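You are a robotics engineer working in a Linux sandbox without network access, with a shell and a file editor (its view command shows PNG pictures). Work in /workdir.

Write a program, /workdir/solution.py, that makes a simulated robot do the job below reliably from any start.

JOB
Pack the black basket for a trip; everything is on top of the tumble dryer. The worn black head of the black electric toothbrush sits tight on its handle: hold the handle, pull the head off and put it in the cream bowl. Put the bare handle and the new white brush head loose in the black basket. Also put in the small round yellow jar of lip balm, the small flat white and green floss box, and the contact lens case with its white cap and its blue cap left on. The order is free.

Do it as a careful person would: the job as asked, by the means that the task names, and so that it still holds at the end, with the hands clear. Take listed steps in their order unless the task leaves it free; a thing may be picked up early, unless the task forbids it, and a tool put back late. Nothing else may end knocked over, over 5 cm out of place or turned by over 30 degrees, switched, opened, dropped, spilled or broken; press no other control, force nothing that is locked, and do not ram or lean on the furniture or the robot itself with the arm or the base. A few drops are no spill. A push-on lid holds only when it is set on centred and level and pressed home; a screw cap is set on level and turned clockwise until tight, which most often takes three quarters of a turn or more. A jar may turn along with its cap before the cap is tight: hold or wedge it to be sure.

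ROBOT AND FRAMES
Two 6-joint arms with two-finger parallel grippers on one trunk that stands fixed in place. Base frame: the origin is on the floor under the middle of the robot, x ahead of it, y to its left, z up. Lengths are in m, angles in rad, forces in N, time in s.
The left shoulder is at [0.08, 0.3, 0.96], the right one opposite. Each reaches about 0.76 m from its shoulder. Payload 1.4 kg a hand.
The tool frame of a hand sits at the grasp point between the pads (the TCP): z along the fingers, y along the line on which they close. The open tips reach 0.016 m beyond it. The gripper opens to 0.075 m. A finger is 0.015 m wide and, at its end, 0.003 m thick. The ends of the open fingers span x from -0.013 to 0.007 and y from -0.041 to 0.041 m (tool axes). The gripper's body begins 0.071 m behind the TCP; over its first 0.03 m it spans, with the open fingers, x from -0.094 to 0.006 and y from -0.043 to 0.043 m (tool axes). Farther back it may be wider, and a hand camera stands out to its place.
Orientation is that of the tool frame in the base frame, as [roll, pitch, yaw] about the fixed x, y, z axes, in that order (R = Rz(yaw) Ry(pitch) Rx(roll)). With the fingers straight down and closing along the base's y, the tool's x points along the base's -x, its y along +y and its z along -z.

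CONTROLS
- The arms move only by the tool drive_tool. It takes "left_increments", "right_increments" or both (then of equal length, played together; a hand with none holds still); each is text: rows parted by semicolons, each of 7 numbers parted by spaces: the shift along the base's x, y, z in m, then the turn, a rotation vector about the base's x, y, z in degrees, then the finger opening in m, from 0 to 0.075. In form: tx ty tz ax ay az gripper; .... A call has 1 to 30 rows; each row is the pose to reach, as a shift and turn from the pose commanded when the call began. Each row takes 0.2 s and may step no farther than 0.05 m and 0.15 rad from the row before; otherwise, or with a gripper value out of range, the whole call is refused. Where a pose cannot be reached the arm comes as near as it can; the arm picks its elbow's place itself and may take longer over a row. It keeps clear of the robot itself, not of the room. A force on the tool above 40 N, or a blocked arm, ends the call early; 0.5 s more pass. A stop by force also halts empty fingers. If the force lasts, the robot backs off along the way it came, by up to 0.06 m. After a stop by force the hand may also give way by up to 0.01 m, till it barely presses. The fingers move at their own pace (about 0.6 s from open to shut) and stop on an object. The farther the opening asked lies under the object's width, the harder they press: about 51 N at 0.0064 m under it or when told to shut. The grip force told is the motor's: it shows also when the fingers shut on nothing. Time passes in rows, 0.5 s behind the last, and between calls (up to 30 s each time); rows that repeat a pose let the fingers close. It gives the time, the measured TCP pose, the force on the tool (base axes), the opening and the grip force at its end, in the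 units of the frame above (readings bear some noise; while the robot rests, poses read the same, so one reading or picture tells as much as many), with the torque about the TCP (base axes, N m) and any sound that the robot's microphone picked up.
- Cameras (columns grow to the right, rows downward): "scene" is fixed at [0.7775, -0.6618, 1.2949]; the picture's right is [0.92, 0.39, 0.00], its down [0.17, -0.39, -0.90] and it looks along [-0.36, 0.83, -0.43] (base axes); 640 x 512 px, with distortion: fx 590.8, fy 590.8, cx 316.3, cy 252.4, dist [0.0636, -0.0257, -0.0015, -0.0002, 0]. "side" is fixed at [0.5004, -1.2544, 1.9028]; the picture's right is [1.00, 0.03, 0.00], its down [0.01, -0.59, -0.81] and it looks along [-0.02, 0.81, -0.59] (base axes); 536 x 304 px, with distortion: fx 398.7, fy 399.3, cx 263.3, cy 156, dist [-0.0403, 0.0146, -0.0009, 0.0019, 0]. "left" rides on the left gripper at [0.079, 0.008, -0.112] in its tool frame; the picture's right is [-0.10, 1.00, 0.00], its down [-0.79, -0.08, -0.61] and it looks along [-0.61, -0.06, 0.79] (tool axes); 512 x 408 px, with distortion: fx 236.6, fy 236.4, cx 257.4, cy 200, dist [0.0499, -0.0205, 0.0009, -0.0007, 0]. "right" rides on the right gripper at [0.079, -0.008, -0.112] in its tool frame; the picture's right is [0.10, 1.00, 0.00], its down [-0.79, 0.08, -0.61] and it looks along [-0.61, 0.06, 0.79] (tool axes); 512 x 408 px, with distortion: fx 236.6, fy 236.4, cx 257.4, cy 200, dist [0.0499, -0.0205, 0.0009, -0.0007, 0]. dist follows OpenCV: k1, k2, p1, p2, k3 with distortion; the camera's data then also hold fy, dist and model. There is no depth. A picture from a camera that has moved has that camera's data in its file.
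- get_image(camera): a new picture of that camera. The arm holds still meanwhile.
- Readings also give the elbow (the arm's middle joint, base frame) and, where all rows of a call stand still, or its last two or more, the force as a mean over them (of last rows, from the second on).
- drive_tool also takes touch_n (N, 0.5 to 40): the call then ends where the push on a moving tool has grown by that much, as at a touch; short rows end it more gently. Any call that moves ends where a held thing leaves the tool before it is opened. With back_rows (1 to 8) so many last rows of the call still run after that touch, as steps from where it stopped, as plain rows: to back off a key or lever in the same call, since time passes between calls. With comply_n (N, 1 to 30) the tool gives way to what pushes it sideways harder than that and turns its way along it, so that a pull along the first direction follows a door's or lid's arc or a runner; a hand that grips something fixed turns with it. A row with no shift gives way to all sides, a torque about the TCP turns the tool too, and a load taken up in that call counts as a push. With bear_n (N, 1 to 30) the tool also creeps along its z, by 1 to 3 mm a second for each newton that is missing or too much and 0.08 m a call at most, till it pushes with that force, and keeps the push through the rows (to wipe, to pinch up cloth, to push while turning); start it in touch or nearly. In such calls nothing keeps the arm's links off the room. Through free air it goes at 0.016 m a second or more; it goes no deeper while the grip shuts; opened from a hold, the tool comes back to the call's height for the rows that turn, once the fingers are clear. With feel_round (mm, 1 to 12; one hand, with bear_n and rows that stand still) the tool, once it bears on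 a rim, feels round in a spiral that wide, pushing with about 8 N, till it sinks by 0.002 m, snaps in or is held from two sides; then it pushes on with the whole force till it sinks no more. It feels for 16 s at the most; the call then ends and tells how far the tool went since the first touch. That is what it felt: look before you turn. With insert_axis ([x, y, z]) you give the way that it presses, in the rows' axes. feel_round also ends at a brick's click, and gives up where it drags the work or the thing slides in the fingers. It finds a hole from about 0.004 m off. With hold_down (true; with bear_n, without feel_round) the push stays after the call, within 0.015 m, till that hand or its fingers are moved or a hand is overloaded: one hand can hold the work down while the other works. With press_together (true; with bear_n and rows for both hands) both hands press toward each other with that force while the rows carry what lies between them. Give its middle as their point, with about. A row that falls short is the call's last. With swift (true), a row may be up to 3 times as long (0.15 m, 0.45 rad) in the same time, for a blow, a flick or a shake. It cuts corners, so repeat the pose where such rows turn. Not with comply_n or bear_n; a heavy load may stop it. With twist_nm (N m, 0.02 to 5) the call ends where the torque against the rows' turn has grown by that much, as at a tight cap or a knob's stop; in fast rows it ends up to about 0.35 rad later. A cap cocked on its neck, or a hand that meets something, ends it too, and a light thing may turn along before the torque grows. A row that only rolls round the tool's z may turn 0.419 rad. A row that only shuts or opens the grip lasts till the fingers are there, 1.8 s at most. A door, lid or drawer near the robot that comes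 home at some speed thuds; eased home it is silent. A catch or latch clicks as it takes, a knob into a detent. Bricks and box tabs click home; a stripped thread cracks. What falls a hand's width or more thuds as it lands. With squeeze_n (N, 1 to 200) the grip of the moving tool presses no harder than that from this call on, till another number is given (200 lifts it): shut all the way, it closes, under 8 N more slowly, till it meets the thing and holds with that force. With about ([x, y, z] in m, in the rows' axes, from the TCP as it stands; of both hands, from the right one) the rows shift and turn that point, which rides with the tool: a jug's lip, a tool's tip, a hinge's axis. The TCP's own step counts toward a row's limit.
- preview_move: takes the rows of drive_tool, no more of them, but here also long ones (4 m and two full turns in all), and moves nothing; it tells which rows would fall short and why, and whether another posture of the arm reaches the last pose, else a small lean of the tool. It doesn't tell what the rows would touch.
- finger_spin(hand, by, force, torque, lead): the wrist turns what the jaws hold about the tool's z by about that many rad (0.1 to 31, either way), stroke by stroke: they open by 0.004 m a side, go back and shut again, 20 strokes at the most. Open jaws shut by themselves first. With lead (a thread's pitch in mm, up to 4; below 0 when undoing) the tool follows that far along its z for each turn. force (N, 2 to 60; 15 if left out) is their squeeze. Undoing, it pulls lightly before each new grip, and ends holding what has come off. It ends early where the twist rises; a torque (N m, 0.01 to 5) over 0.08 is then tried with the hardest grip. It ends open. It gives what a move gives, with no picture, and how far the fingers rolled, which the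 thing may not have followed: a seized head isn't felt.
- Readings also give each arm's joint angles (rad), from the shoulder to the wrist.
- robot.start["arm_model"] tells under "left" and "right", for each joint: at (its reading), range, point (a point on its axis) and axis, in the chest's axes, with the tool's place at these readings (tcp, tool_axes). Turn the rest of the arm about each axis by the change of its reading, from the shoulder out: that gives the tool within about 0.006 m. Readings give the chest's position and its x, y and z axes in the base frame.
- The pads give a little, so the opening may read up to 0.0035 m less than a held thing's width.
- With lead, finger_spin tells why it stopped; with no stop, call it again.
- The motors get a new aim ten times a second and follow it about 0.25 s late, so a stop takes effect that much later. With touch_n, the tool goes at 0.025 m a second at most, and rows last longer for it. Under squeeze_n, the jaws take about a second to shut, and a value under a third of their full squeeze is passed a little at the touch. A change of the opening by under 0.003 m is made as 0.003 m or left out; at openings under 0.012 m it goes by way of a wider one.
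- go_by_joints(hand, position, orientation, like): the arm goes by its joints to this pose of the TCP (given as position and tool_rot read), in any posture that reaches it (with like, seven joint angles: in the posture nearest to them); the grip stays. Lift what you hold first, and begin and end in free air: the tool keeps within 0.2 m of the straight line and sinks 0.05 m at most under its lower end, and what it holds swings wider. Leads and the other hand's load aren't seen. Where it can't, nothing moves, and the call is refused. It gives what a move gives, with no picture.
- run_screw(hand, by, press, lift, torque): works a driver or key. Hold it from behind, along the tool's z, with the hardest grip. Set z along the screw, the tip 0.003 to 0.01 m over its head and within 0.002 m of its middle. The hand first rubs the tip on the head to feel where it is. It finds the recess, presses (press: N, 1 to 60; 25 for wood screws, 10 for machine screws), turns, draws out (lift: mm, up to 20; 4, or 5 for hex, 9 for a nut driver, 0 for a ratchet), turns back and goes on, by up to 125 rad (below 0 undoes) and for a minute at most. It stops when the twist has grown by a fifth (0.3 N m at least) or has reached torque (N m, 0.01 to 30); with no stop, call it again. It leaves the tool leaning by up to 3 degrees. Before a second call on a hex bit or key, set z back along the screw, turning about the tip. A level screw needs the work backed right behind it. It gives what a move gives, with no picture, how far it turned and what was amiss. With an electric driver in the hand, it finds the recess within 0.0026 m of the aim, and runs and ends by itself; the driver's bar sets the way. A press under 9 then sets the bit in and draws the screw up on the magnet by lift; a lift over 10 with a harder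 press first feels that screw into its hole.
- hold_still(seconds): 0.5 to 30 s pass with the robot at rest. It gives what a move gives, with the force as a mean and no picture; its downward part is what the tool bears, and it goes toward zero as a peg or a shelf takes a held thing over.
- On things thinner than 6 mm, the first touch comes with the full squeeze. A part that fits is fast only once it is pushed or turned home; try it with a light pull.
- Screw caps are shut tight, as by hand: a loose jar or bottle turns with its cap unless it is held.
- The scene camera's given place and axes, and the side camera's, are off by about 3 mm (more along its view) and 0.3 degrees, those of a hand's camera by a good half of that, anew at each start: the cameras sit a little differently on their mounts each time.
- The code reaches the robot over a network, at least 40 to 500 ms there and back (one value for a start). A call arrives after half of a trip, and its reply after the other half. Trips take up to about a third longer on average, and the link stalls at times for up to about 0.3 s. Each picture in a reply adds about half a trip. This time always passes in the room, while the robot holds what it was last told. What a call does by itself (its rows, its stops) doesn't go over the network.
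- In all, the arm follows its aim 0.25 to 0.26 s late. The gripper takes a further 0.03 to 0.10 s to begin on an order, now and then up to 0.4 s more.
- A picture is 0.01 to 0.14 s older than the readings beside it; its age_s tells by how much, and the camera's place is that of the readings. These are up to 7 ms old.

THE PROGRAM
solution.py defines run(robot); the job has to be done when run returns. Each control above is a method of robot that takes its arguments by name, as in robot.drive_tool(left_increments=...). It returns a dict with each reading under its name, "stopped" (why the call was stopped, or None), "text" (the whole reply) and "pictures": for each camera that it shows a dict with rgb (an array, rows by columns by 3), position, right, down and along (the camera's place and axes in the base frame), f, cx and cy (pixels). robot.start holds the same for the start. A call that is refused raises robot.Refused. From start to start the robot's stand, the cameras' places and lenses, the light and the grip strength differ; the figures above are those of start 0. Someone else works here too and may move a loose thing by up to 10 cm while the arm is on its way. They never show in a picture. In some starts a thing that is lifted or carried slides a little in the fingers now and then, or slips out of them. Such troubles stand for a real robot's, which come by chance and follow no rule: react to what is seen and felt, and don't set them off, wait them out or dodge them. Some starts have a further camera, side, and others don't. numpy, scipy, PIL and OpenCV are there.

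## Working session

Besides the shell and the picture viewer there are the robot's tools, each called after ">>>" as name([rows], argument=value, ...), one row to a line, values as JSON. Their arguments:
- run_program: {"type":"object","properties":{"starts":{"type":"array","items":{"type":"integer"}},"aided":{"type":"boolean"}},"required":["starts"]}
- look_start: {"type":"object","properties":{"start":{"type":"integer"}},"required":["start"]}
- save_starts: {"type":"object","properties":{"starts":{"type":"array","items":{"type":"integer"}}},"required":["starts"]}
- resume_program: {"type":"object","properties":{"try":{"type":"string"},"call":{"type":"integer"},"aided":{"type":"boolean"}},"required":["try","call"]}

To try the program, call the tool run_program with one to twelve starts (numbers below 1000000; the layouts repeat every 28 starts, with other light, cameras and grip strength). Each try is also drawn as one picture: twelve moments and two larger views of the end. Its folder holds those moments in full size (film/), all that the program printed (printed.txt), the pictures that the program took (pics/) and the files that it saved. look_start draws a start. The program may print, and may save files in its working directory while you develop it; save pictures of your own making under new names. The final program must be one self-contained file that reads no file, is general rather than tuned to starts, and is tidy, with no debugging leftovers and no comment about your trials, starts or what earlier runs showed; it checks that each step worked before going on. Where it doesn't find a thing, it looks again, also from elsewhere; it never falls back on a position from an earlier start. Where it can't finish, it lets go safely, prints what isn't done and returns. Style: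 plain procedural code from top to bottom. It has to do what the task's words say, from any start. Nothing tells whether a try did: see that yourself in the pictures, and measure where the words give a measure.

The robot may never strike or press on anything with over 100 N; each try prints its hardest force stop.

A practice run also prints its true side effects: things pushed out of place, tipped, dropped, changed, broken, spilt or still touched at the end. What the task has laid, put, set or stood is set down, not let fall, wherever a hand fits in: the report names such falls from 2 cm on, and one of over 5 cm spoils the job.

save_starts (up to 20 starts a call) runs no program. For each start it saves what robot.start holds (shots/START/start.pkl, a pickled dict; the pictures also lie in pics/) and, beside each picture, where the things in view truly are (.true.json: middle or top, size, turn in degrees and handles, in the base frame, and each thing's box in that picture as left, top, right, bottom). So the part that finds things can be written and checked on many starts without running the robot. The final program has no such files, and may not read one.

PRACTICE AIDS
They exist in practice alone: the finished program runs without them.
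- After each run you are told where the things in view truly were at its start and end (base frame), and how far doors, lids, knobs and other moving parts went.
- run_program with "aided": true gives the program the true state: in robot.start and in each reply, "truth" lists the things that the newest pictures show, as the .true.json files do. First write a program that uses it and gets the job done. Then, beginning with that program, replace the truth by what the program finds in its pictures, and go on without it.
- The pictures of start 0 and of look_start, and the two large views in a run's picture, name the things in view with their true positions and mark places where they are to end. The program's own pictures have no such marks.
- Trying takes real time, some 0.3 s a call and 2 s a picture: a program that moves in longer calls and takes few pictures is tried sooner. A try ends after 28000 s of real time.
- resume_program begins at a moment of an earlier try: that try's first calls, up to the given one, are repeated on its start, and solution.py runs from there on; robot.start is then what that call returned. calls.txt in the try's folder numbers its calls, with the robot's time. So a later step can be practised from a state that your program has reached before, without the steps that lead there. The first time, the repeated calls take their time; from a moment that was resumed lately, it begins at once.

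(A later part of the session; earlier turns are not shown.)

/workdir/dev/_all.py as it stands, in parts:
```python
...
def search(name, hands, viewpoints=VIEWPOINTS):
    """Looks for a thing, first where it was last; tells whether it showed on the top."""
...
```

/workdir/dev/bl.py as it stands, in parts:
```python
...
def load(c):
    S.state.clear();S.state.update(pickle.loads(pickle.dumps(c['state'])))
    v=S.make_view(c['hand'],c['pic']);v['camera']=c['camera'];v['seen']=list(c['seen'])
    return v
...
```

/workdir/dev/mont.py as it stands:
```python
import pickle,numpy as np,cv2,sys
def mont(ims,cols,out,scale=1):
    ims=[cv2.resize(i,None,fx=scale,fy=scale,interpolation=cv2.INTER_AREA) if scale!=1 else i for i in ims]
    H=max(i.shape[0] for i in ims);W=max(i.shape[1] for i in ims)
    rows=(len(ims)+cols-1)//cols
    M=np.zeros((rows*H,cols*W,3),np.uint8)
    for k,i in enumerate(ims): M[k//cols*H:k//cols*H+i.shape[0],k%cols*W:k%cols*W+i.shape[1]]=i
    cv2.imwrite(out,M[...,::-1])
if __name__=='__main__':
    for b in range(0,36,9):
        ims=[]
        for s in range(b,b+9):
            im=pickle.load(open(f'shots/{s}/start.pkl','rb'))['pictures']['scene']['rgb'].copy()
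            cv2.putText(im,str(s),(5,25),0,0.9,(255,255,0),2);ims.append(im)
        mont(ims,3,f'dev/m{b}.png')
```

View /workdir/dev/v.png

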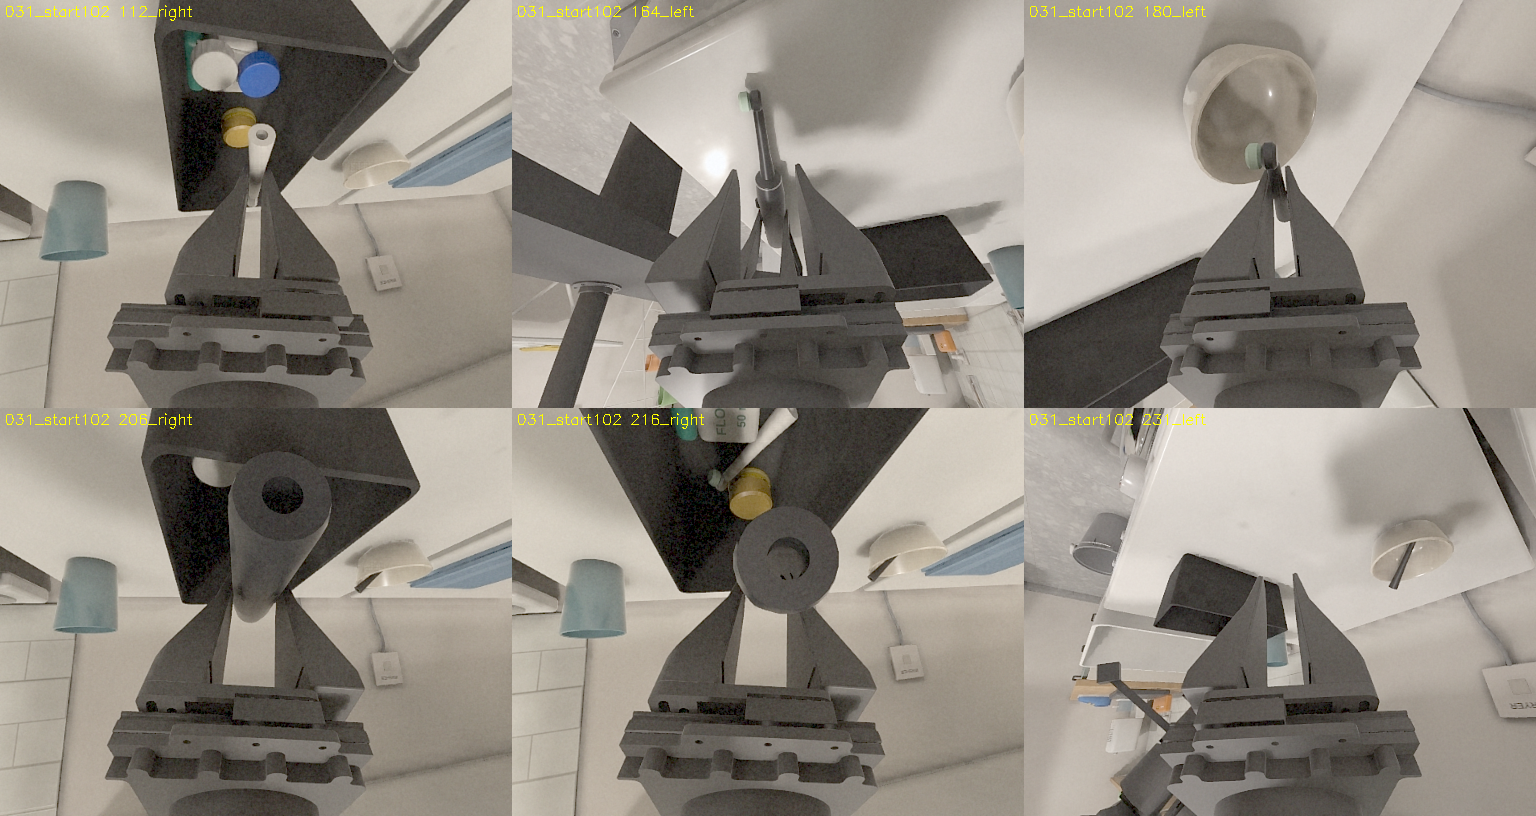

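```bash
cd /workdir; python - <<'E'
import glob,re,collections,numpy as np
d=collections.defaultdict(list)
for f in sorted(glob.glob('runs/02[4578]_*/log.txt')+glob.glob('runs/032_*/log.txt')):
    L=open(f).read().splitlines()
    for i,l in enumerate(L):
        if '] look' in l and 'held' in l and 'travel' in L[i-1] and 'plan' in L[i-2]:
            n=re.search(r'plan (\w+)',L[i-2]).group(1)
            v=re.search(r'\|%s (-?\d+),(-?\d+)'%('bowl' if n=='worn' else 'baske'),l)
            for m in re.finditer(r'held (.{5}) (-?\d+),(-?\d+),(-?\d+) y\S+ t(\d+)/(\d+) foot([\d.]+)',l):
                if m.group(1)[:3]==n[:3] and v: d[n].append((int(m.group(2))-int(v.group(1)),int(m.group(3))-int(v.group(2)),int(m.group(6)),f[5:8]+f[14:-8]))
for n,v in d.items():
    e=np.array([np.hypot(x[0],x[1]) for x in v]); print(n,len(v),np.percentile(e,[50,90,100]).round(0),[v[i] for i in np.argsort(-e)[:6]])
E
grep -n "held" runs/032_start102/log.txt | tail -n 9 | cut -c1-210; cat src/2_vision.py
```

```text
floss 42 [3. 5. 6.] [(-4, 4, 19, '02449'), (-5, 2, 14, '02447'), (2, 5, 24, '02765'), (-3, 4, 25, '02549'), (0, 5, 3, '02767'), (2, 4, 2, '02560')]
lip 42 [2. 4. 7.] [(-6, 3, 41, '02549'), (-2, 4, 21, '02762'), (1, 4, 20, '02555'), (-4, -1, 32, '02556'), (-4, 1, 24, '02557'), (1, 4, 28, '02877')]
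lens 41 [2. 3. 4.] [(-2, -3, 28, '02773'), (-3, 1, 15, '02556'), (-3, 0, 26, '02769'), (-3, 0, 39, '02549'), (-2, -2, 36, '02555'), (-2, -2, 37, '02762')]
new 44 [  3.   5. 232.] [(-85, 216, 90, '02452'), (-50, 177, 90, '02452'), (-78, 163, 90, '02452'), (4, 4, 70, '02765'), (2, 5, 78, '032102'), (1, 5, 83, '02881')]
worn 46 [ 4.  8. 32.] [(-23, 22, 77, '02552'), (-19, 1, 79, '02772'), (-12, -2, 109, '02446'), (-10, -1, 113, '02768'), (-6, 6, 130, '02765'), (-8, 2, 117, '02769')]
handle 41 [ 3.  6. 14.] [(-14, -1, 88, '02762'), (-12, 1, 86, '02877'), (9, -1, 93, '02549'), (7, 1, 91, '02449'), (6, 0, 80, '02560'), (-5, 1, 87, '02765')]
79:[126 t212] peek right  |baske -4,-2,-0 |bowl 5,4 ||held tooth -6,9,5 y-2 t34/86 foot0.968
85:[137 t237] peek right  |baske -4,-2,-0 |bowl 5,4 ||held tooth -3,7,-1 y-178 t0/90 foot0.855
105:[162 t273] look left  |baske -7,2,0 |bowl -10,13 ||held worn  -6,15,5 y-8 t34/81 foot0.918 ||held handl -4,5,5 y94 t8/103 foot0.85
108:[164 t276] look left  |bowl -10,9 ||held worn  -7,12,7 y-14 t41/75 foot0.899 ||held handl -4,5,5 y94 t8/103 foot0.85
110:[170 t283] peek left  |baske -7,2,0 |bowl -10,9 ||held worn  -7,16,3 y-22 t39/70 foot0.868 ||held handl -5,5,5 y95 t8/103 foot0.85
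111:[177 t290] peek left  |baske -7,2,0 |bowl -10,9 ||held handl -5,5,5 y95 t8/103 foot0.85
115:[184 t303] peek right  |baske -7,2,0 |bowl -10,9 ||held handl -4,3,5 y149 t3/91 foot0.849
121:[193 t317] look right  |baske -7,1,0 |mug 7,-7 |bowl -6,1 ||held handl -5,3,4 y-7 t12/85 foot0.938
123:[200 t325] peek right  |baske -7,1,0 |bowl -6,1 ||held handl -5,3,3 y7 t19/95 foot0.874
# ---------------------------------------------------------------- seeing

FINGER_TIP = np.array([(0.009, 0, 0.013), (0.009, 0.002, 0.013), (-0.001, 0, 0.013),
                       (0.009, 0.008, -0.019), (-0.03, 0, -0.019), (0.009, 0, -0.019)])
FINGER_ROOT = np.array([(0.009, 0.008, -0.019), (-0.03, 0, -0.019), (0.009, 0, -0.019),
                        (0.009, 0.024, -0.053), (0.008, 0.024, -0.072), (0.008, 0, -0.072),
                        (-0.06, 0, -0.045), (-0.06, 0.024, -0.075)])
PALM = np.array(combinations([-0.094, 0.009], [-0.05, 0.05], [-0.064, -0.13])).T
WRIST = np.array(combinations([-0.13, -0.01], [-0.04, 0.04], [-0.1, -0.28])).T
STALK = np.array(combinations([-0.02, 0.097], [-0.02, 0.02], [-0.095, -0.13])).T


def hand_bodies(gap):
    fingers = [(body + [0, gap / 2, 0]) * [1, side, 1] for body in (FINGER_TIP, FINGER_ROOT) for side in (-1, 1)]
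    return fingers + [PALM]


def pixels(view, points):
    """Where points, given in the camera's frame, lie in the picture."""
    lens = view["lens"]
    k1, k2, p1, p2, k3 = lens["dist"]
    depth = np.maximum(points[..., 2], 1e-3)
    x, y = np.clip(points[..., 0] / depth, -6, 6), np.clip(points[..., 1] / depth, -6, 6)
    r2 = np.minimum(x * x + y * y, 2.2)
    radial = 1 + r2 * (k1 + r2 * (k2 + r2 * k3))
    return np.stack([lens["f"] * (x * radial + 2 * p1 * x * y + p2 * (r2 + 2 * x * x)) + lens["cx"],
                     lens["fy"] * (y * radial + p1 * (r2 + 2 * y * y) + 2 * p2 * x * y) + lens["cy"]], -1)


def ahead(points):
    """The corners of a convex body, cut off just before the camera."""
    front, back = points[points[:, 2] >= 0.02], points[points[:, 2] < 0.02]
    share = (front[:, None, 2:] - 0.02) / (front[:, None, 2:] - back[None, :, 2:])
    return np.concatenate([front, (front[:, None] + share * (back[None] - front[:, None])).reshape(-1, 3)])


def footprint(view, bodies, pose, margin):
    """The pixels that convex bodies at this pose cover."""
    mask = np.zeros(view["shape"], np.uint8)
    for body in bodies:
        points = ahead(moved(inv(view["camera"]) @ pose, body))
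        if len(points) > 2:
            corners = np.round(pixels(view, points)).astype(np.int32)
            cv2.fillConvexPoly(mask, cv2.convexHull(corners), 1)
    return cv2.dilate(mask, cv2.getStructuringElement(cv2.MORPH_ELLIPSE, (2 * margin + 1,) * 2)) > 0


def sample(image, spots):
    """Values of a picture between its pixels; NaN outside it."""
    flat = spots.reshape(-1, 2).astype(np.float32)
    padded = np.pad(flat, ((0, 1024 - len(flat) % 1024), (0, 0))).reshape(-1, 1024, 2)
    values = cv2.remap(image, padded, None, cv2.INTER_LINEAR, borderValue=np.nan)
    return values.ravel()[:len(flat)].reshape(spots.shape[:-1])


def make_view(camera, picture):
    """Turns a picture into colour maps that do not depend on the light, with the hands masked out."""
    read = shift(*picture["position"])
    read[:3, :3] = Rotation.from_matrix(np.transpose([picture[key] for key in ("right", "down", "along")])).as_matrix()
    rgb = cv2.GaussianBlur(np.asarray(picture["rgb"], np.float32), (0, 0), 0.7)
    view = dict(name=camera, seen=[], lens=picture, shape=rgb.shape[:2], read=read, camera=read)
    if camera in HANDS:
        view["camera"] = correction(camera, read_angles(camera), joint_errors(camera)) @ read
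    hidden = np.zeros(view["shape"], bool)
    for hand in HANDS:
        bodies = hand_bodies(finger_gap(hand)) + ([] if hand == camera else [WRIST, STALK])
        hidden |= footprint(view, bodies, tool_pose(hand), 4 if hand == camera else 7)
    grey = rgb.mean(2)
    white = np.percentile(grey[~hidden], 80)
    surface = rgb[~hidden & (grey > 0.55 * white) & (rgb.max(2) < 248)]
    tint = np.median(surface / surface.mean(1, keepdims=True), 0) if len(surface) > 200 else np.ones(3)
    red, green, blue = np.moveaxis(rgb / tint.astype(np.float32), 2, 0)
    level = 0.5 * cv2.GaussianBlur(grey, (0, 0), 4) + 0.2 * white
    light = grey / white
    view["colours"] = dict(
        black=-np.log(np.minimum(light, 0.7) + 0.05) / 0.5,
        white=np.log(np.maximum(light, 0.15)) / 0.05,
        yellow=(red - blue) / level / 0.25,
        blue=(blue - red) / level / 0.25,
        green=(green - red) / level / 0.12,
        teal=((green + blue) / 2 - red) / level / 0.07,
        cream=cv2.GaussianBlur(red - blue, (0, 0), 0.8) / level / 0.045)
    view["colours"]["dark"] = view["colours"]["black"]
    smooth = cv2.GaussianBlur(rgb / tint.astype(np.float32), (0, 0), 0.8)
    red, green, blue = np.moveaxis(smooth / (smooth.mean(2, keepdims=True) + 0.05 * white), 2, 0)
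    view["marks"] = dict(
        jet=light < 0.26,
        black=light < 0.45,
        yellow=(red - blue > 0.4) & (green - blue > 0.2),
        blue=(blue - green > 0.22) & (blue - green > 1.8 * (green - red)),
        green=(green - red > 0.25) & (green > blue - 0.03),
        teal=(green - red > 0.1) & (blue - red > 0.1) & (np.abs(blue - green) < 0.15),
        mint=(green - red > 0.07) & (green - blue > 0.03) & (light > 0.25),
        print=(green - red > 0.035) & (light > 0.25),
        pale=light > 0.3,
        light=light > 0.45,
        cream=(view["colours"]["cream"] > 1.5) & (view["colours"]["cream"] < 8))
    view["detail"] = view["colours"]["white"] - cv2.GaussianBlur(view["colours"]["white"], (0, 0), 3)
    view["hidden"] = hidden
    return view


def colour_maps(view, name, hidden):
    return {colour: np.where(hidden, np.nan, view["colours"][colour]).astype(np.float32)
            for colour, _ in THINGS[name]["parts"]}


def outline(view, name, relative, spacing):
    """Points along a thing's outline (in its own frame), with outward normals in the picture and colours."""
    hulls = []
    for colour, body in THINGS[name]["parts"]:
        points = ahead(moved(relative, body))
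        if len(points) > 2:
            flat = points[:, :2] / points[:, 2:] * view["lens"]["f"]
            order = cv2.convexHull(flat.astype(np.float32), returnPoints=False)[:, 0]
            edges = np.roll(flat[order], -1, 0) - flat[order]
            lengths = np.linalg.norm(edges, axis=1) + 1e-9
            hulls.append((colour, points[order], flat[order], lengths, edges[:, ::-1] * [1, -1] / lengths[:, None]))
    spots, normals, colours = [np.zeros((0, 3))], [np.zeros((0, 2))], []
    for index, (colour, points, flat, lengths, outward) in enumerate(hulls):
        ends = np.r_[0, np.cumsum(lengths)]
        along = np.arange(spacing / 2, ends[-1], spacing)
        edge = np.searchsorted(ends, along) - 1
        share = ((along - ends[edge]) / lengths[edge])[:, None]
        first, second = points[edge], np.roll(points, -1, 0)[edge]
        share = share / second[:, 2:] / (share / second[:, 2:] + (1 - share) / first[:, 2:])
        spot = first + share * (second - first)
        seen = spot[:, :2] / spot[:, 2:] * view["lens"]["f"]
        keep = np.abs(seen).max(1) < 0.8 * view["shape"][1]
        for other, (_, _, corners, _, sides) in enumerate(hulls):
            if other != index and not (other == 0 and THINGS[name].get("covered")):
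                keep &= (seen @ sides.T - (corners * sides).sum(1)).max(1) > 1
        spots.append(spot[keep])
        normals.append(outward[edge][keep])
        colours += [colour] * keep.sum()
    return moved(inv(relative), np.concatenate(spots)), np.concatenate(normals), np.array(colours, str)


def match_edges(view, maps, name, relative, reach):
    """For each outline point, the strongest edge of its colour within reach pixels (NaN if none)."""
    points, normals, colours = outline(view, name, relative, 3)
    spots = pixels(view, moved(relative, points))
    steps = span(-reach - 1.5, reach + 1.5, 0.5)
    profiles = np.full((len(points), len(steps)), np.nan)
    for colour, image in maps.items():
        mine = colours == colour
        profiles[mine] = sample(image, spots[mine, None] + normals[mine, None] * steps[:, None])
    drops = profiles[:, :-4] - profiles[:, 4:]
    if name == "bowl":
        # Its shadow has nearly the same tint, but only the bowl has sharp edges.
        detail = sample(view["detail"], spots[:, None] + normals[:, None] * steps[:, None])
        drops = 0.6 * (np.clip(drops, -1, 1.5) + np.minimum(np.abs(detail[:, :-4] - detail[:, 4:]), 2)) - 0.1
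    visible = np.isfinite(drops[:, drops.shape[1] // 2])
    drops = np.nan_to_num(drops, nan=-1)
    beside = np.array([drops[:, :-2], drops[:, 2:]])
    peaks = (drops[:, 1:-1] >= beside.max(0)) & (beside.min(0) > 0)
    nearness = 1 - 0.4 * np.abs(steps[3:-3]) / reach
    best = (drops[:, 1:-1] * peaks * nearness).argmax(1)
    before, peak, after = (drops[np.arange(len(best)), best + k] for k in range(3))
    offset = steps[3:-3][best] + 0.25 * (before - after) / np.minimum(before - 2 * peak + after, -1e-6)
    offset[~visible | (peak < 0.35) | ~peaks[np.arange(len(best)), best]] = np.nan
    return points, normals, colours, spots + normals * offset[:, None], visible


def fit_outline(view, maps, name, relative_of, prior, spread, start, reaches):
    """Fits the values that relative_of turns into the thing's pose in the camera's frame.

    Gives the values, their spread and, for each colour, the share of the visible outline that lies on
    edges and the share of the outline that is visible. One more value takes up the swelling by blur.
    """
    prior, values = np.r_[prior, 0.3], np.r_[start, 0.3]
    certainty = np.diag(np.r_[np.zeros(len(start)), 1 / 0.5 ** 2])
    certainty[:-1, :-1] = inv(spread)
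    for reach in reaches:
        points, normals, colours, edges, visible = match_edges(view, maps, name, relative_of(values[:-1]), reach)
        found = np.isfinite(edges[:, 0])

        def misses(guess):
            spots = pixels(view, moved(relative_of(guess[:-1]), points[found]))
            return ((spots - edges[found]) * normals[found]).sum(1) - guess[-1]

        miss = misses(values)
        slopes = np.transpose([(misses(values + 1e-5 * unit) - miss) / 1e-5 for unit in np.eye(len(values))])
        for _ in range(4):
            weights = np.where(colours[found] == "white", 0.1, 0.3) / (1 + (miss / max(0.8, reach / 3)) ** 2)
            normal = slopes.T @ (weights[:, None] * slopes) + certainty
            step = np.linalg.solve(normal, slopes.T @ (weights * miss) + certainty @ (values - prior))
            values, miss = values - step, miss - slopes @ step
    good = np.zeros(len(found), bool)
    good[found] = np.abs(miss) < np.where(np.isin(colours[found], ["white", "cream"]), 2.5, 1.6)
    parts = [colours == colour for colour in maps]
    quality = np.array([good[part].sum() / max(6, visible[part].sum()) for part in parts])
    shown = np.array([visible[part].sum() / max(1, part.sum()) for part in parts])
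    return values[:-1], inv(normal)[:-1, :-1], quality, shown


def signs_of(view, name, relative, hidden, unseen):
    """For each of a thing's signs, how far the share of its patch that shows it lies over the least share."""
    shares = []
    for mark, points, least in THINGS[name].get("signs", []):
        image = np.where(hidden, np.nan, view["marks"][mark]).astype(np.float32)
        values = sample(image, pixels(view, moved(relative, points)))
        values = values[np.isfinite(values)]
        shares.append(values.mean() - least if len(values) > len(points) / 2 else unseen)
    return np.array(shares + [0])


def sight_range(name):
    return 0.55 if THINGS[name]["size"][3] > 0.04 else 0.4


def guesses(view, maps, name, hidden, near):
    """The most likely x, y and yaw of a thing that rests on the top, best first."""
    thing = THINGS[name]
    step = 0.008 if thing["size"][3] > 0.04 else 0.003
    anchor = np.array(thing["anchor"], float)
    xs, ys = span(*WORK_X, step), span(*WORK_Y, step)
    grid = np.transpose(combinations(xs, ys, [top() + anchor[2]]))
    taken = hidden.copy()
    for other, pose in state["places"].items():
        if other in thing.get("lookalikes", ()):
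            taken |= footprint(view, [thing_points(other)], pose, 10)
        elif other in view["seen"] and other != name:
            taken |= footprint(view, [thing_points(other)], pose, 5)
    mark = (view["marks"][thing["mark"]] & ~taken).astype(np.float32)
    seeds = sample(mark, pixels(view, moved(inv(view["camera"]), grid))) > 0.5
    halo = np.ones((2 * thing.get("halo", 0) + 1,) * 2, np.uint8)
    seeds = cv2.dilate(seeds.reshape(len(xs), -1).astype(np.uint8), halo).ravel() > 0
    if near is not None:
        seeds &= np.linalg.norm(grid - moved(near, anchor[None]), axis=1) < 0.03
    grid = grid[seeds & (np.linalg.norm(grid - view["camera"][:3, 3], axis=1) < sight_range(name))]
    cells = np.unique(np.floor(grid[:, :2] / 0.06), axis=0, return_inverse=True)[1].ravel()
    yaws = np.arange(0, max(thing["period"], 1), 20) * DEG
    if near is not None and thing["period"] and thing["size"][0] > 0.05:
        yaws = heading(near) + np.array([-20, 0, 20]) * DEG
    fine = np.array([-8, -4, 0, 4, 8] if thing["period"] else [0]) * DEG
    weights = {colour: 0.4 if colour == "white" else 1 for colour in maps}
    results = []
    for cell in np.unique(cells):
        spots = grid[cells == cell]
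        for yaw in yaws:
            relative = inv(view["camera"]) @ shift(*spots.mean(0)) @ turn("z", yaw) @ shift(*-anchor)
            extent = view["lens"]["f"] * thing["size"][0] / max(relative[2, 3], 0.05)
            points, normals, colours = outline(view, name, relative, max(extent / 9, 2))
            if len(points) < 12:
                continue
            outward = np.c_[normals, np.zeros(len(normals))] @ relative[:3, :3] * step
            x, spin = combinations(np.arange(len(spots)), yaw + fine)
            poses = shift(*spots[x].T) @ turn("z", spin) @ shift(*-anchor)
            relatives = (inv(view["camera"]) @ poses).astype(np.float32)
            scores = 0
            for colour, image in maps.items():
                mine = colours == colour
                inner, outer = (sample(image, pixels(view, moved(relatives, probes.astype(np.float32))))
                                for probes in (points[mine] - outward[mine], points[mine] + outward[mine]))
                contrast = np.nan_to_num(np.clip(inner - outer, -1, 1), nan=0.2).sum(1) / max(mine.sum(), 1)
                scores = scores + contrast * weights[colour]
            best = scores.argmax()
            results.append((scores[best] / sum(weights.values()), *poses[best, :2, 3], spin[best]))
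    chosen = []
    for score, *place in sorted(results, reverse=True):
        distinct = all(np.abs(np.subtract(place, other) / [0.01, 0.01, 0.3]).max() > 1 for other in chosen)
        if score > 0.25 and distinct and len(chosen) < 6:
            chosen.append(np.array(place))
    return chosen


def out_of_sight(view, name):
    """Pixels that tell nothing about a thing on the top: the hands, their loads and the vessels."""
    hidden = view["hidden"].copy()
    for hand, (load, pose) in state["held"].items():
        hidden |= footprint(view, [body for _, body in THINGS[load]["parts"]], tool_pose(hand) @ pose, 8)
    if name != "basket" and "basket" in state["places"]:
        hidden |= footprint(view, [THINGS["basket"]["parts"][0][1]], state["places"]["basket"], 3)
    if name in ("worn head", "new head") and "worn head" in state["packed"]:
        hidden |= footprint(view, [upright([(0, 0.035), (0.04, 0.07), (0.07, 0.07)])], state["places"]["bowl"], 3)
    return hidden


def in_sight(view, name, pose):
    """The share of a thing at this pose that the picture would show."""
    points = moved(inv(view["camera"]) @ pose, thing_points(name))
    if points[:, 2].min() < 0.03 or np.linalg.norm(points.mean(0)) > sight_range(name):
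        return 0.0
    return np.mean(sample((~out_of_sight(view, name)).astype(np.float32), pixels(view, points)) > 0.5)


def best_fit(view, name, hidden, near):
    """The score and the pose of the best sound fit of a thing that rests on the top (0 and None if there is none)."""
    maps = colour_maps(view, name, hidden)
    to_camera = inv(view["camera"])
    spread = np.diag([0.006, 0.006, 0.15 if THINGS[name]["period"] else 1e-3]) ** 2
    starts = guesses(view, maps, name, hidden, near)
    if near is not None:
        starts.insert(0, np.r_[near[:2, 3], heading(near)])
    least = THINGS[name].get("least", 0.65)
    reaches = (20, 14, 10, 7, 5, 4, 3, 3) if name == "bowl" else (7, 5, 4, 3, 3)
    best, best_score = None, 0
    for start in starts:
        place, _, quality, visible = fit_outline(view, maps, name, lambda values: to_camera @ on_top(*values),
                                                 start, spread, start, reaches)
        signs = signs_of(view, name, to_camera @ on_top(*place), hidden, -1 if near is None else 0)
        score = (quality * (0.7 + 0.3 * visible)).mean() + 0.5 * np.minimum(signs, 0.4).sum()
        state.setdefault("trace", []).append((name, place, quality, visible, signs, score))  #D
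        shown = visible.min() > 0.55 if near is None else visible[0] > 0.25 and visible.min() > 0.1
        sound = shown and (quality >= least).all() and signs.min() >= 0
        if sound and score > best_score + 0.02:
            best, best_score = on_top(*place), score
    return best_score, best


def spot(view, name, near=None):
    """The pose of a thing that rests on the top, or None if this picture does not show it there."""
    hidden = out_of_sight(view, name)
    models = [name] + (THINGS[name].get("fallen", []) if name in state["lost"] else [])
    return max((best_fit(view, model, hidden, near) for model in models), key=lambda fit: fit[0])[1]


def shows_inside(view, name):
    """Whether a thing's colour shows in the opening of its vessel, where that colour tells it apart."""
    if name not in COLOURED + ("worn head",) or GOALS[name][0] not in view["seen"]:
        return False
    vessel = GOALS[name][0]
    length, width, corner, height, _ = THINGS[vessel]["size"]
    rim = slab(length - 0.006, width - 0.006, max(corner - 0.006, 0), height)
    opening = footprint(view, [rim], state["places"][vessel], 0) & ~view["hidden"]
    return (view["marks"]["jet" if name == "worn head" else THINGS[name]["mark"]] & opening).sum() >= 12


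def sight_basket(view):
    """Updates the basket's place and the joint errors from the basket's outline; tells if it showed."""
    hand = view["name"]
    hidden = out_of_sight(view, "basket")
    maps = colour_maps(view, "basket", hidden)
    angles, tool = read_angles(hand), read_pose(hand)
    lens_on_tool = inv(tool) @ view["read"]

    def relative_of(values):
        camera = correction(hand, angles, values[arm_slice(hand)]) @ tool @ twist(values[16:]) @ lens_on_tool
        return inv(camera) @ shift(*values[13:15], values[12]) @ turn("z", values[15])

    def attempt(place, loose, reaches):
        prior = np.r_[state["estimate"][:13], place, np.zeros(6)]
        spread = np.diag(np.r_[np.zeros(16), [0.0013] * 3, [0.004] * 3] ** 2)
        spread[:16, :16] = state["spread"] + np.diag(np.r_[[0.0015] * 12, 0, 0.0007, 0.0007, 0.004] ** 2)
        if loose:
            spread[13:16, :] = spread[:, 13:16] = 0
            spread[13:16, 13:16] = np.diag([0.05, 0.05, 0.5]) ** 2
        values, after, [quality], [visible] = fit_outline(view, maps, "basket", relative_of,
                                                          prior, spread, prior, reaches)
        surprise = (values - prior) @ np.linalg.solve(spread, values - prior)
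        state.setdefault("trace", []).append(("basket", values[13:16], quality, visible, surprise, loose))  #D
        if quality < 0.65 or visible < (0.4 if loose else 0.25) or surprise > 35:
            return False
        state["estimate"], state["spread"] = values[:16], after[:16, :16]
        state["places"]["basket"] = on_top(*values[13:16])
        view["camera"] = correction(hand, angles, joint_errors(hand)) @ view["read"]
        return True

    unsure = np.sqrt(np.trace(state["spread"][arm_slice(hand), arm_slice(hand)])) > 4.5 * DEG
    wide = (24, 16, 12, 8, 5, 3, 3)
    if "basket" in state["places"]:
        if any(attempt(state["estimate"][13:], False, wide[first:]) for first in ([0] if unsure else [3, 1])):
            return True
    return any(attempt(place, True, wide) for place in guesses(view, maps, "basket", hidden, None)[:2])
```

```bash
cd /workdir; for r in 027_start62 028_start77 025_start49 025_start52 027_start72; do echo "== $r"; grep -n "held\|LOST\|HEARD" runs/$r/log.txt | grep "handl\|worn\|tooth\|LOST\|HEARD" | sed -E 's/\|(mug|floss|lip b|lens |new h) [-0-9,]* ?//g' | cut -c1-175 | tail -n 13; done
```

```text
== 027_start62
68:[101 t183] look right  |baske 9,3,1 |bowl 8,10 |tooth 9,6,-0 ||held new h 12,5,3 y-31 t17/75 foot0.947
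83:[130 t234] peek right  |baske 9,3,1 |bowl 12,11 ||held tooth 7,8,-1 y-3 t31/86 foot0.98
89:[141 t260] peek right  |baske 9,3,1 |bowl 12,11 ||held tooth 8,5,1 y-175 t1/89 foot0.855
104:[163 t292] HEARD heard: pop
108:[166 t303] look left  |bowl 2,9 ||held worn  2,12,-2 y73 t19/112 foot0.917 ||held handl 3,-11,10 y41 t5/97 foot0.848
110:[172 t310] peek left  |baske 9,3,1 |bowl 2,9 ||held worn  1,12,-5 y67 t15/109 foot0.878 ||held handl 3,-11,10 y41 t5/97 foot0.848
111:[179 t318] peek left  |baske 9,3,1 |bowl 2,9 ||held handl 3,-10,10 y41 t5/97 foot0.848
115:[185 t332] peek right  |baske 9,3,1 |bowl 2,9 ||held handl -2,-1,14 y-3 t2/90 foot0.848
121:[193 t345] look right  |baske 10,3,1 |bowl 9,5 ||held handl -4,2,2 y-2 t19/88 foot0.938
123:[200 t354] peek right  |baske 9,3,1 |bowl 9,5 ||held handl -3,5,5 y4 t22/94 foot0.872
== 028_start77
56:[75 t109] LOST lens case <0.505,-0.140,0.991|2,16,8>
98:[117 t176] look right  |baske 9,12,2 |bowl 10,29 |tooth 7,18,1 ||held new h 9,14,2 y-34 t15/78 foot0.946
113:[141 t203] HEARD heard: click, click
114:[142 t206] LOST toothbrush <0.461,0.191,0.932|-9,25,-16>
127:[159 t235] peek right  |baske 9,13,2 |bowl -2,21 ||held tooth 2,19,-1 y-0 t33/87 foot0.982
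133:[170 t256] peek right  |baske 9,13,2 |bowl -2,21 ||held tooth 3,11,-8 y-178 t0/91 foot0.86
150:[194 t284] HEARD heard: pop
154:[196 t290] look left  |bowl -5,27 ||held worn  0,26,1 y-20 t41/71 foot0.918 ||held handl 4,-1,9 y94 t10/99 foot0.85
156:[203 t296] peek left  |baske 9,13,2 |bowl -5,27 ||held worn  -0,29,0 y-19 t41/71 foot0.871 ||held handl 4,-1,9 y94 t10/99 foot0.85
157:[210 t302] peek left  |baske 9,13,2 |bowl -5,27 ||held handl 4,-2,9 y94 t10/99 foot0.85
161:[217 t314] peek right  |baske 9,13,2 |bowl -5,27 ||held handl -5,8,12 y180 t2/90 foot0.849
167:[226 t325] look right  |baske 9,12,2 |bowl 3,18 ||held handl -3,13,2 y-5 t4/86 foot0.936
169:[233 t332] peek right  |baske 8,12,2 |bowl 3,18 ||held handl -1,13,5 y11 t12/96 foot0.869
== 025_start49
68:[100 t188] look right  |baske 8,3,1 |bowl 9,12 |tooth 7,7,0 ||held new h 8,8,-1 y-72 t15/86 foot0.955
83:[129 t243] peek right  |bowl 16,17 |baske 8,4,1 ||held tooth 3,10,0 y-1 t38/88 foot0.967
89:[140 t268] peek right  |bowl 16,17 |baske 8,4,1 ||held tooth 7,6,-6 y-176 t0/89 foot0.855
104:[162 t303] HEARD heard: pop
109:[164 t310] LOST worn head <0.519,0.243,0.940|-96,16,13>
113:[171 t324] peek right  |bowl 16,17 |baske 8,3,1 ||held handl 15,5,3 y80 t3/93 foot0.85
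119:[180 t339] look right  |baske 7,3,1 |bowl 7,6 ||held handl 16,2,-1 y7 t7/93 foot0.932
121:[186 t348] peek right  |bowl 7,6 |baske 7,3,1 ||held handl 16,4,-1 y13 t13/97 foot0.868
137:[209 t392] look left  |bowl -7,16 ||held worn  -4,16,-4 y-179 t25/118 foot0.92
139:[215 t400] peek left  |bowl -7,16 |baske 6,5,1 ||held worn  -5,16,-4 y-179 t24/118 foot0.874
== 025_start52
64:[98 t142] look right  |baske 5,3,1 |bowl 2,6 |tooth 5,6,-0 ||held new h 7,4,-0 y-40 t9/83 foot0.95
79:[128 t186] peek right  |baske 5,3,1 |bowl 4,8 ||held tooth 1,6,4 y-2 t33/86 foot0.97
85:[139 t207] peek right  |baske 5,3,1 |bowl 4,8 ||held tooth 6,5,-3 y-176 t1/89 foot0.852
101:[163 t236] HEARD heard: pop
105:[165 t242] look left  |baske 4,4,1 |bowl 13,14 ||held worn  -10,36,6 y-12 t36/77 foot0.913 ||held handl 7,3,-2 y60 t7/100 foot0.848
107:[171 t247] peek left  |baske 4,4,1 |bowl 9,20 ||held worn  -10,38,5 y-10 t36/79 foot0.88 ||held handl 7,3,-2 y60 t7/101 foot0.848
108:[176 t252] peek left  |baske 4,4,1 |bowl 14,17 ||held handl 7,3,-2 y60 t7/101 foot0.848
112:[183 t263] peek right  |baske 4,4,1 |bowl 14,17 ||held handl 10,6,2 y9 t2/91 foot0.848
119:[191 t269] HEARD heard: thud
120:[192 t273] LOST handle <0.489,0.166,0.976|50,49,-15>
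133:[206 t298] look left  |baske 5,3,1 |bowl 0,5 ||held handl 1,3,2 y-9 t28/71 foot0.939
135:[213 t305] peek left  |baske 5,3,1 |bowl 0,5 ||held handl -1,4,0 y-4 t14/83 foot0.864
== 027_start72
79:[129 t217] peek right  |baske -0,-5,-1 |bowl 11,-1 ||held tooth -3,-4,1 y-4 t31/86 foot0.96
85:[139 t241] peek right  |baske -0,-5,-1 |bowl 11,-1 ||held tooth -1,-1,3 y-179 t0/89 foot0.848
100:[161 t270] HEARD heard: pop
104:[163 t277] look left  |bowl 21,0 ||held worn  2,1,2 y-21 t29/79 foot0.918 ||held handl -1,-2,5 y100 t7/103 foot0.849
106:[170 t285] peek left  |baske 0,-6,-1 |bowl 7,3 ||held worn  2,2,2 y-24 t29/78 foot0.88 ||held handl -1,-1,5 y100 t7/103 foot0.849
107:[176 t292] peek left  |baske 0,-6,-1 |bowl 10,4 ||held handl -0,-1,5 y100 t7/103 foot0.849
111:[183 t305] peek right  |baske 0,-6,-1 |bowl 10,4 ||held handl 2,-4,6 y135 t4/92 foot0.849
119:[192 t320] look right  |baske 0,-6,-1 ||held handl -1,-7,2 y-165 t33/81 foot0.935
121:[199 t328] peek right  |baske 0,-6,-1 |bowl 10,4 ||held handl -2,-6,1 y166 t16/93 foot0.871
```

```bash
cd /workdir; cp -r src dev/src_v9; cat dev/v2.py; cat dev/build.py; cat dev/ed.py; sed -n 276,340p src/1_geometry.py; ls runs | grep -c start; ls runs/*/log.pkl | cut -d/ -f2 | cut -d_ -f1 | uniq -c | tr '\n' ' '; df -h /workdir | tail -1
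```

```text
from lib import *
S.log=lambda *a:0
np.set_printoptions(suppress=True,linewidth=160,precision=2)
ims=[]
for arg in sys.argv[1:]:
    run,i,name=arg.split(':');i=int(i)
    st,L=pickle.load(open(glob.glob(f'/workdir/runs/{run}*/log.pkl')[0],'rb'))
    S.begin(types.SimpleNamespace(start=st));n,k,o,sn=L[i-1];S.state.update(sn);h=k['camera']
    v=S.make_view(h,o['pictures'][h]);S.state['trace']=[];ok=S.sight_basket(v)
    if ok: v['seen'].append('basket')
    known=S.state['places'].get(name);poses=[]
    if name!='basket':
        S.state['trace']=[];E=S.spot(v,name,known) if known is not None else None
        if E is None: E=S.spot(v,name)
        tr=sorted(S.state['trace'],key=lambda t:-t[-1])[:2];poses=[(name,S.on_top(*t[1])) for t in tr[:1]]
        print(arg,'found' if E is not None else 'MISS','share %.2f'%(S.in_sight(v,name,known) if known is not None else -1),*[t[1:] for t in tr])
    else: print(arg,ok,S.state['trace']);poses=[(name,known)]
    im=show(v,poses,1.0);hid=S.out_of_sight(v,name);im[hid&~cv2.erode(hid.astype(np.uint8),np.ones((3,3))).astype(bool)]=(0,255,255)
    ims.append(im)
mont(ims,3,'/workdir/dev/v.png')
import glob,sys
files=sorted(glob.glob('/workdir/src/[0-9]_*.py'))
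src=''.join(open(f).read() for f in files)
mode=sys.argv[1] if len(sys.argv)>1 else 'dev'
if mode=='final':
    src=''.join(l for l in src.splitlines(True) if not l.rstrip().endswith('#D')).rstrip()+'\n'
else:
    if mode!='dev': src+=open(mode).read()
    src+=open('/workdir/dev/harness.py').read()
compile(src,'solution.py','exec')
open('/workdir/solution.py','w').write(src)
print(len(src.splitlines()),'lines')
def sub(p,*pairs):
    p='/workdir/src/'+p;s=open(p).read()
    for a,b in pairs:
        assert s.count(a)==1,(p,a,s.count(a))
        s=s.replace(a,b)
    open(p,'w').write(s)
def arm_slice(hand):
    return slice(0, 6) if hand == "left" else slice(6, 12)


def joint_errors(hand):
    return state["estimate"][arm_slice(hand)]


def read_pose(hand):
    pose = shift(*state["reading"][hand + "_position"])
    pose[:3, :3] = Rotation.from_euler("xyz", state["reading"][hand + "_tool_rot"]).as_matrix()
    return pose


def read_angles(hand):
    return np.array(state["reading"][hand + "_joint angles"])[JOINTS]


def correction(hand, angles, errors):
    """Takes a pose that rides on the hand from where it is read to where it is."""
    return forward(hand, angles + errors) @ inv(forward(hand, angles))


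def tool_pose(hand):
    return correction(hand, read_angles(hand), joint_errors(hand)) @ read_pose(hand)


def finger_gap(hand):
    return state["reading"][hand + "_finger_gap"]


def top():
    """Height of the dryer's top."""
    return state["estimate"][12]


def on_top(x, y, yaw):
    return shift(x, y, top()) @ turn("z", yaw)


def begin(robot):
    """Sets up what is known at the start.

    The estimate holds six joint errors for each arm, the top's height and the basket's x, y and yaw.
    """
    start = robot.start
    chest = shift(*start["chest position"])
    chest[:3, :3] = np.transpose(start["chest axes"])
    state.clear()
    state.update(robot=robot, reading=start, arms=start["arm_model"], chest=chest,
                 estimate=np.r_[np.zeros(12), APPLIANCE_HEIGHT, 0, 0, 0],
                 spread=np.diag(np.r_[np.zeros(12), 0.004, 1, 1, 1] ** 2),
                 places={}, held={}, packed={}, commanded={}, gaps={}, widths={}, lost={},
                 resting=["mug", "bowl", "lip balm", "floss", "lens case", "toothbrush", "new head"])
    for hand in HANDS:
        angles = read_angles(hand)
        tool = forward(hand, angles)
        lever = np.transpose([difference(tool, forward(hand, angles + 1e-4 * unit))[:3] / 1e-4
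                              for unit in np.eye(6)])
        certainty = np.eye(6) / (3.5 * DEG) ** 2 + lever.T @ lever / 0.004 ** 2
        state["spread"][arm_slice(hand), arm_slice(hand)] = inv(certainty)
        state["commanded"][hand] = read_pose(hand)
        state["gaps"][hand] = FULL_OPEN


141
      2 003       4 004       1 005       1 006       1 007       1 008       4 009       3 010       4 011       6 012       2 013       3 014       3 015       1 016       1 017       3 018       3 019       5 020       3 021       6 022       8 024      10 025       6 026      12 027      10 028       6 029       2 032 /dev/vda        252G  8.7G   73G  11% /
```

```bash
cd /workdir/dev; cat lib.py | head -40; cat > ext_held.py <<'E'
import glob,pickle,numpy as np
out=[]
for f in sorted(sum([glob.glob(f'/workdir/runs/{p}_*/log.pkl') for p in ('024','025','027','028','032')],[])):
    st,L=pickle.load(open(f,'rb')); st={k:v for k,v in st.items() if k!='pictures'}
    for i,(n,k,o,s) in enumerate(L):
        if n!='get_image': continue
        h=k['camera']
        if h in s['held'] and s['held'][h][0] in('handle','worn head','new head'):
            s=dict(s); s['reading']={a:b for a,b in s['reading'].items() if a!='pictures'}
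            out.append(dict(run=f.split('/')[3],i=i,h=h,st=st,sn=s,pic=o['pictures'][h],truth=o.get('truth'),name=s['held'][h][0]))
pickle.dump(out,open('held.pkl','wb'));print(len(out))
E
python ext_held.py; ls -la held.pkl
```

```text
import glob,types,pickle,numpy as np,cv2,sys,time
src=''.join(open(f).read() for f in sorted(glob.glob('/workdir/src/[0-9]_*.py')))
open('/workdir/dev/_all.py','w').write(src)
sys.path.insert(0,'/workdir/dev')
import _all as S
from mont import mont
def truth_poses(truth):
    t={x['name']:x for x in truth};o={}
    def put(n,k,dy):
        if k in t and 'centre' in t[k]: o[n]=(t[k]['centre'][0],t[k]['centre'][1],np.radians(t[k]['yaw']+dy),t[k]['centre'][2])
    put('basket','black brush basket',0);put('bowl','lather bowl',0);put('mug','tooth mug',0);put('lip balm','lip balm jar',0);put('floss','sealed floss box',90);put('toothbrush','electric toothbrush',90);put('new head','new brush head',180);put('worn head','worn brush head',90)
    if 'white lens case cap' in t and 'blue lens case cap' in t:
        a,b=np.array(t['white lens case cap']['centre']),np.array(t['blue lens case cap']['centre']);o['lens case']=(*(a+b)[:2]/2,np.arctan2(*(b-a)[1::-1]),(a+b)[2]/2)
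    return o
def show(view,poses,k=1.5,g=.7,col=(255,0,0)):
    im=cv2.resize((255*(view['lens']['rgb']/255.)**g).astype(np.uint8),None,fx=k,fy=k,interpolation=cv2.INTER_CUBIC)
    for n,T in poses:
        rel=S.inv(view['camera'])@T;p,_,_=S.outline(view,n,rel,3)
        for u in (S.pixels(view,S.moved(rel,p))+.5)*k: cv2.circle(im,(int(u[0]),int(u[1])),1,col,-1)
    return im
301
-rw-r--r-- 1 agent agent 193255992 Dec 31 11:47 held.pkl
```

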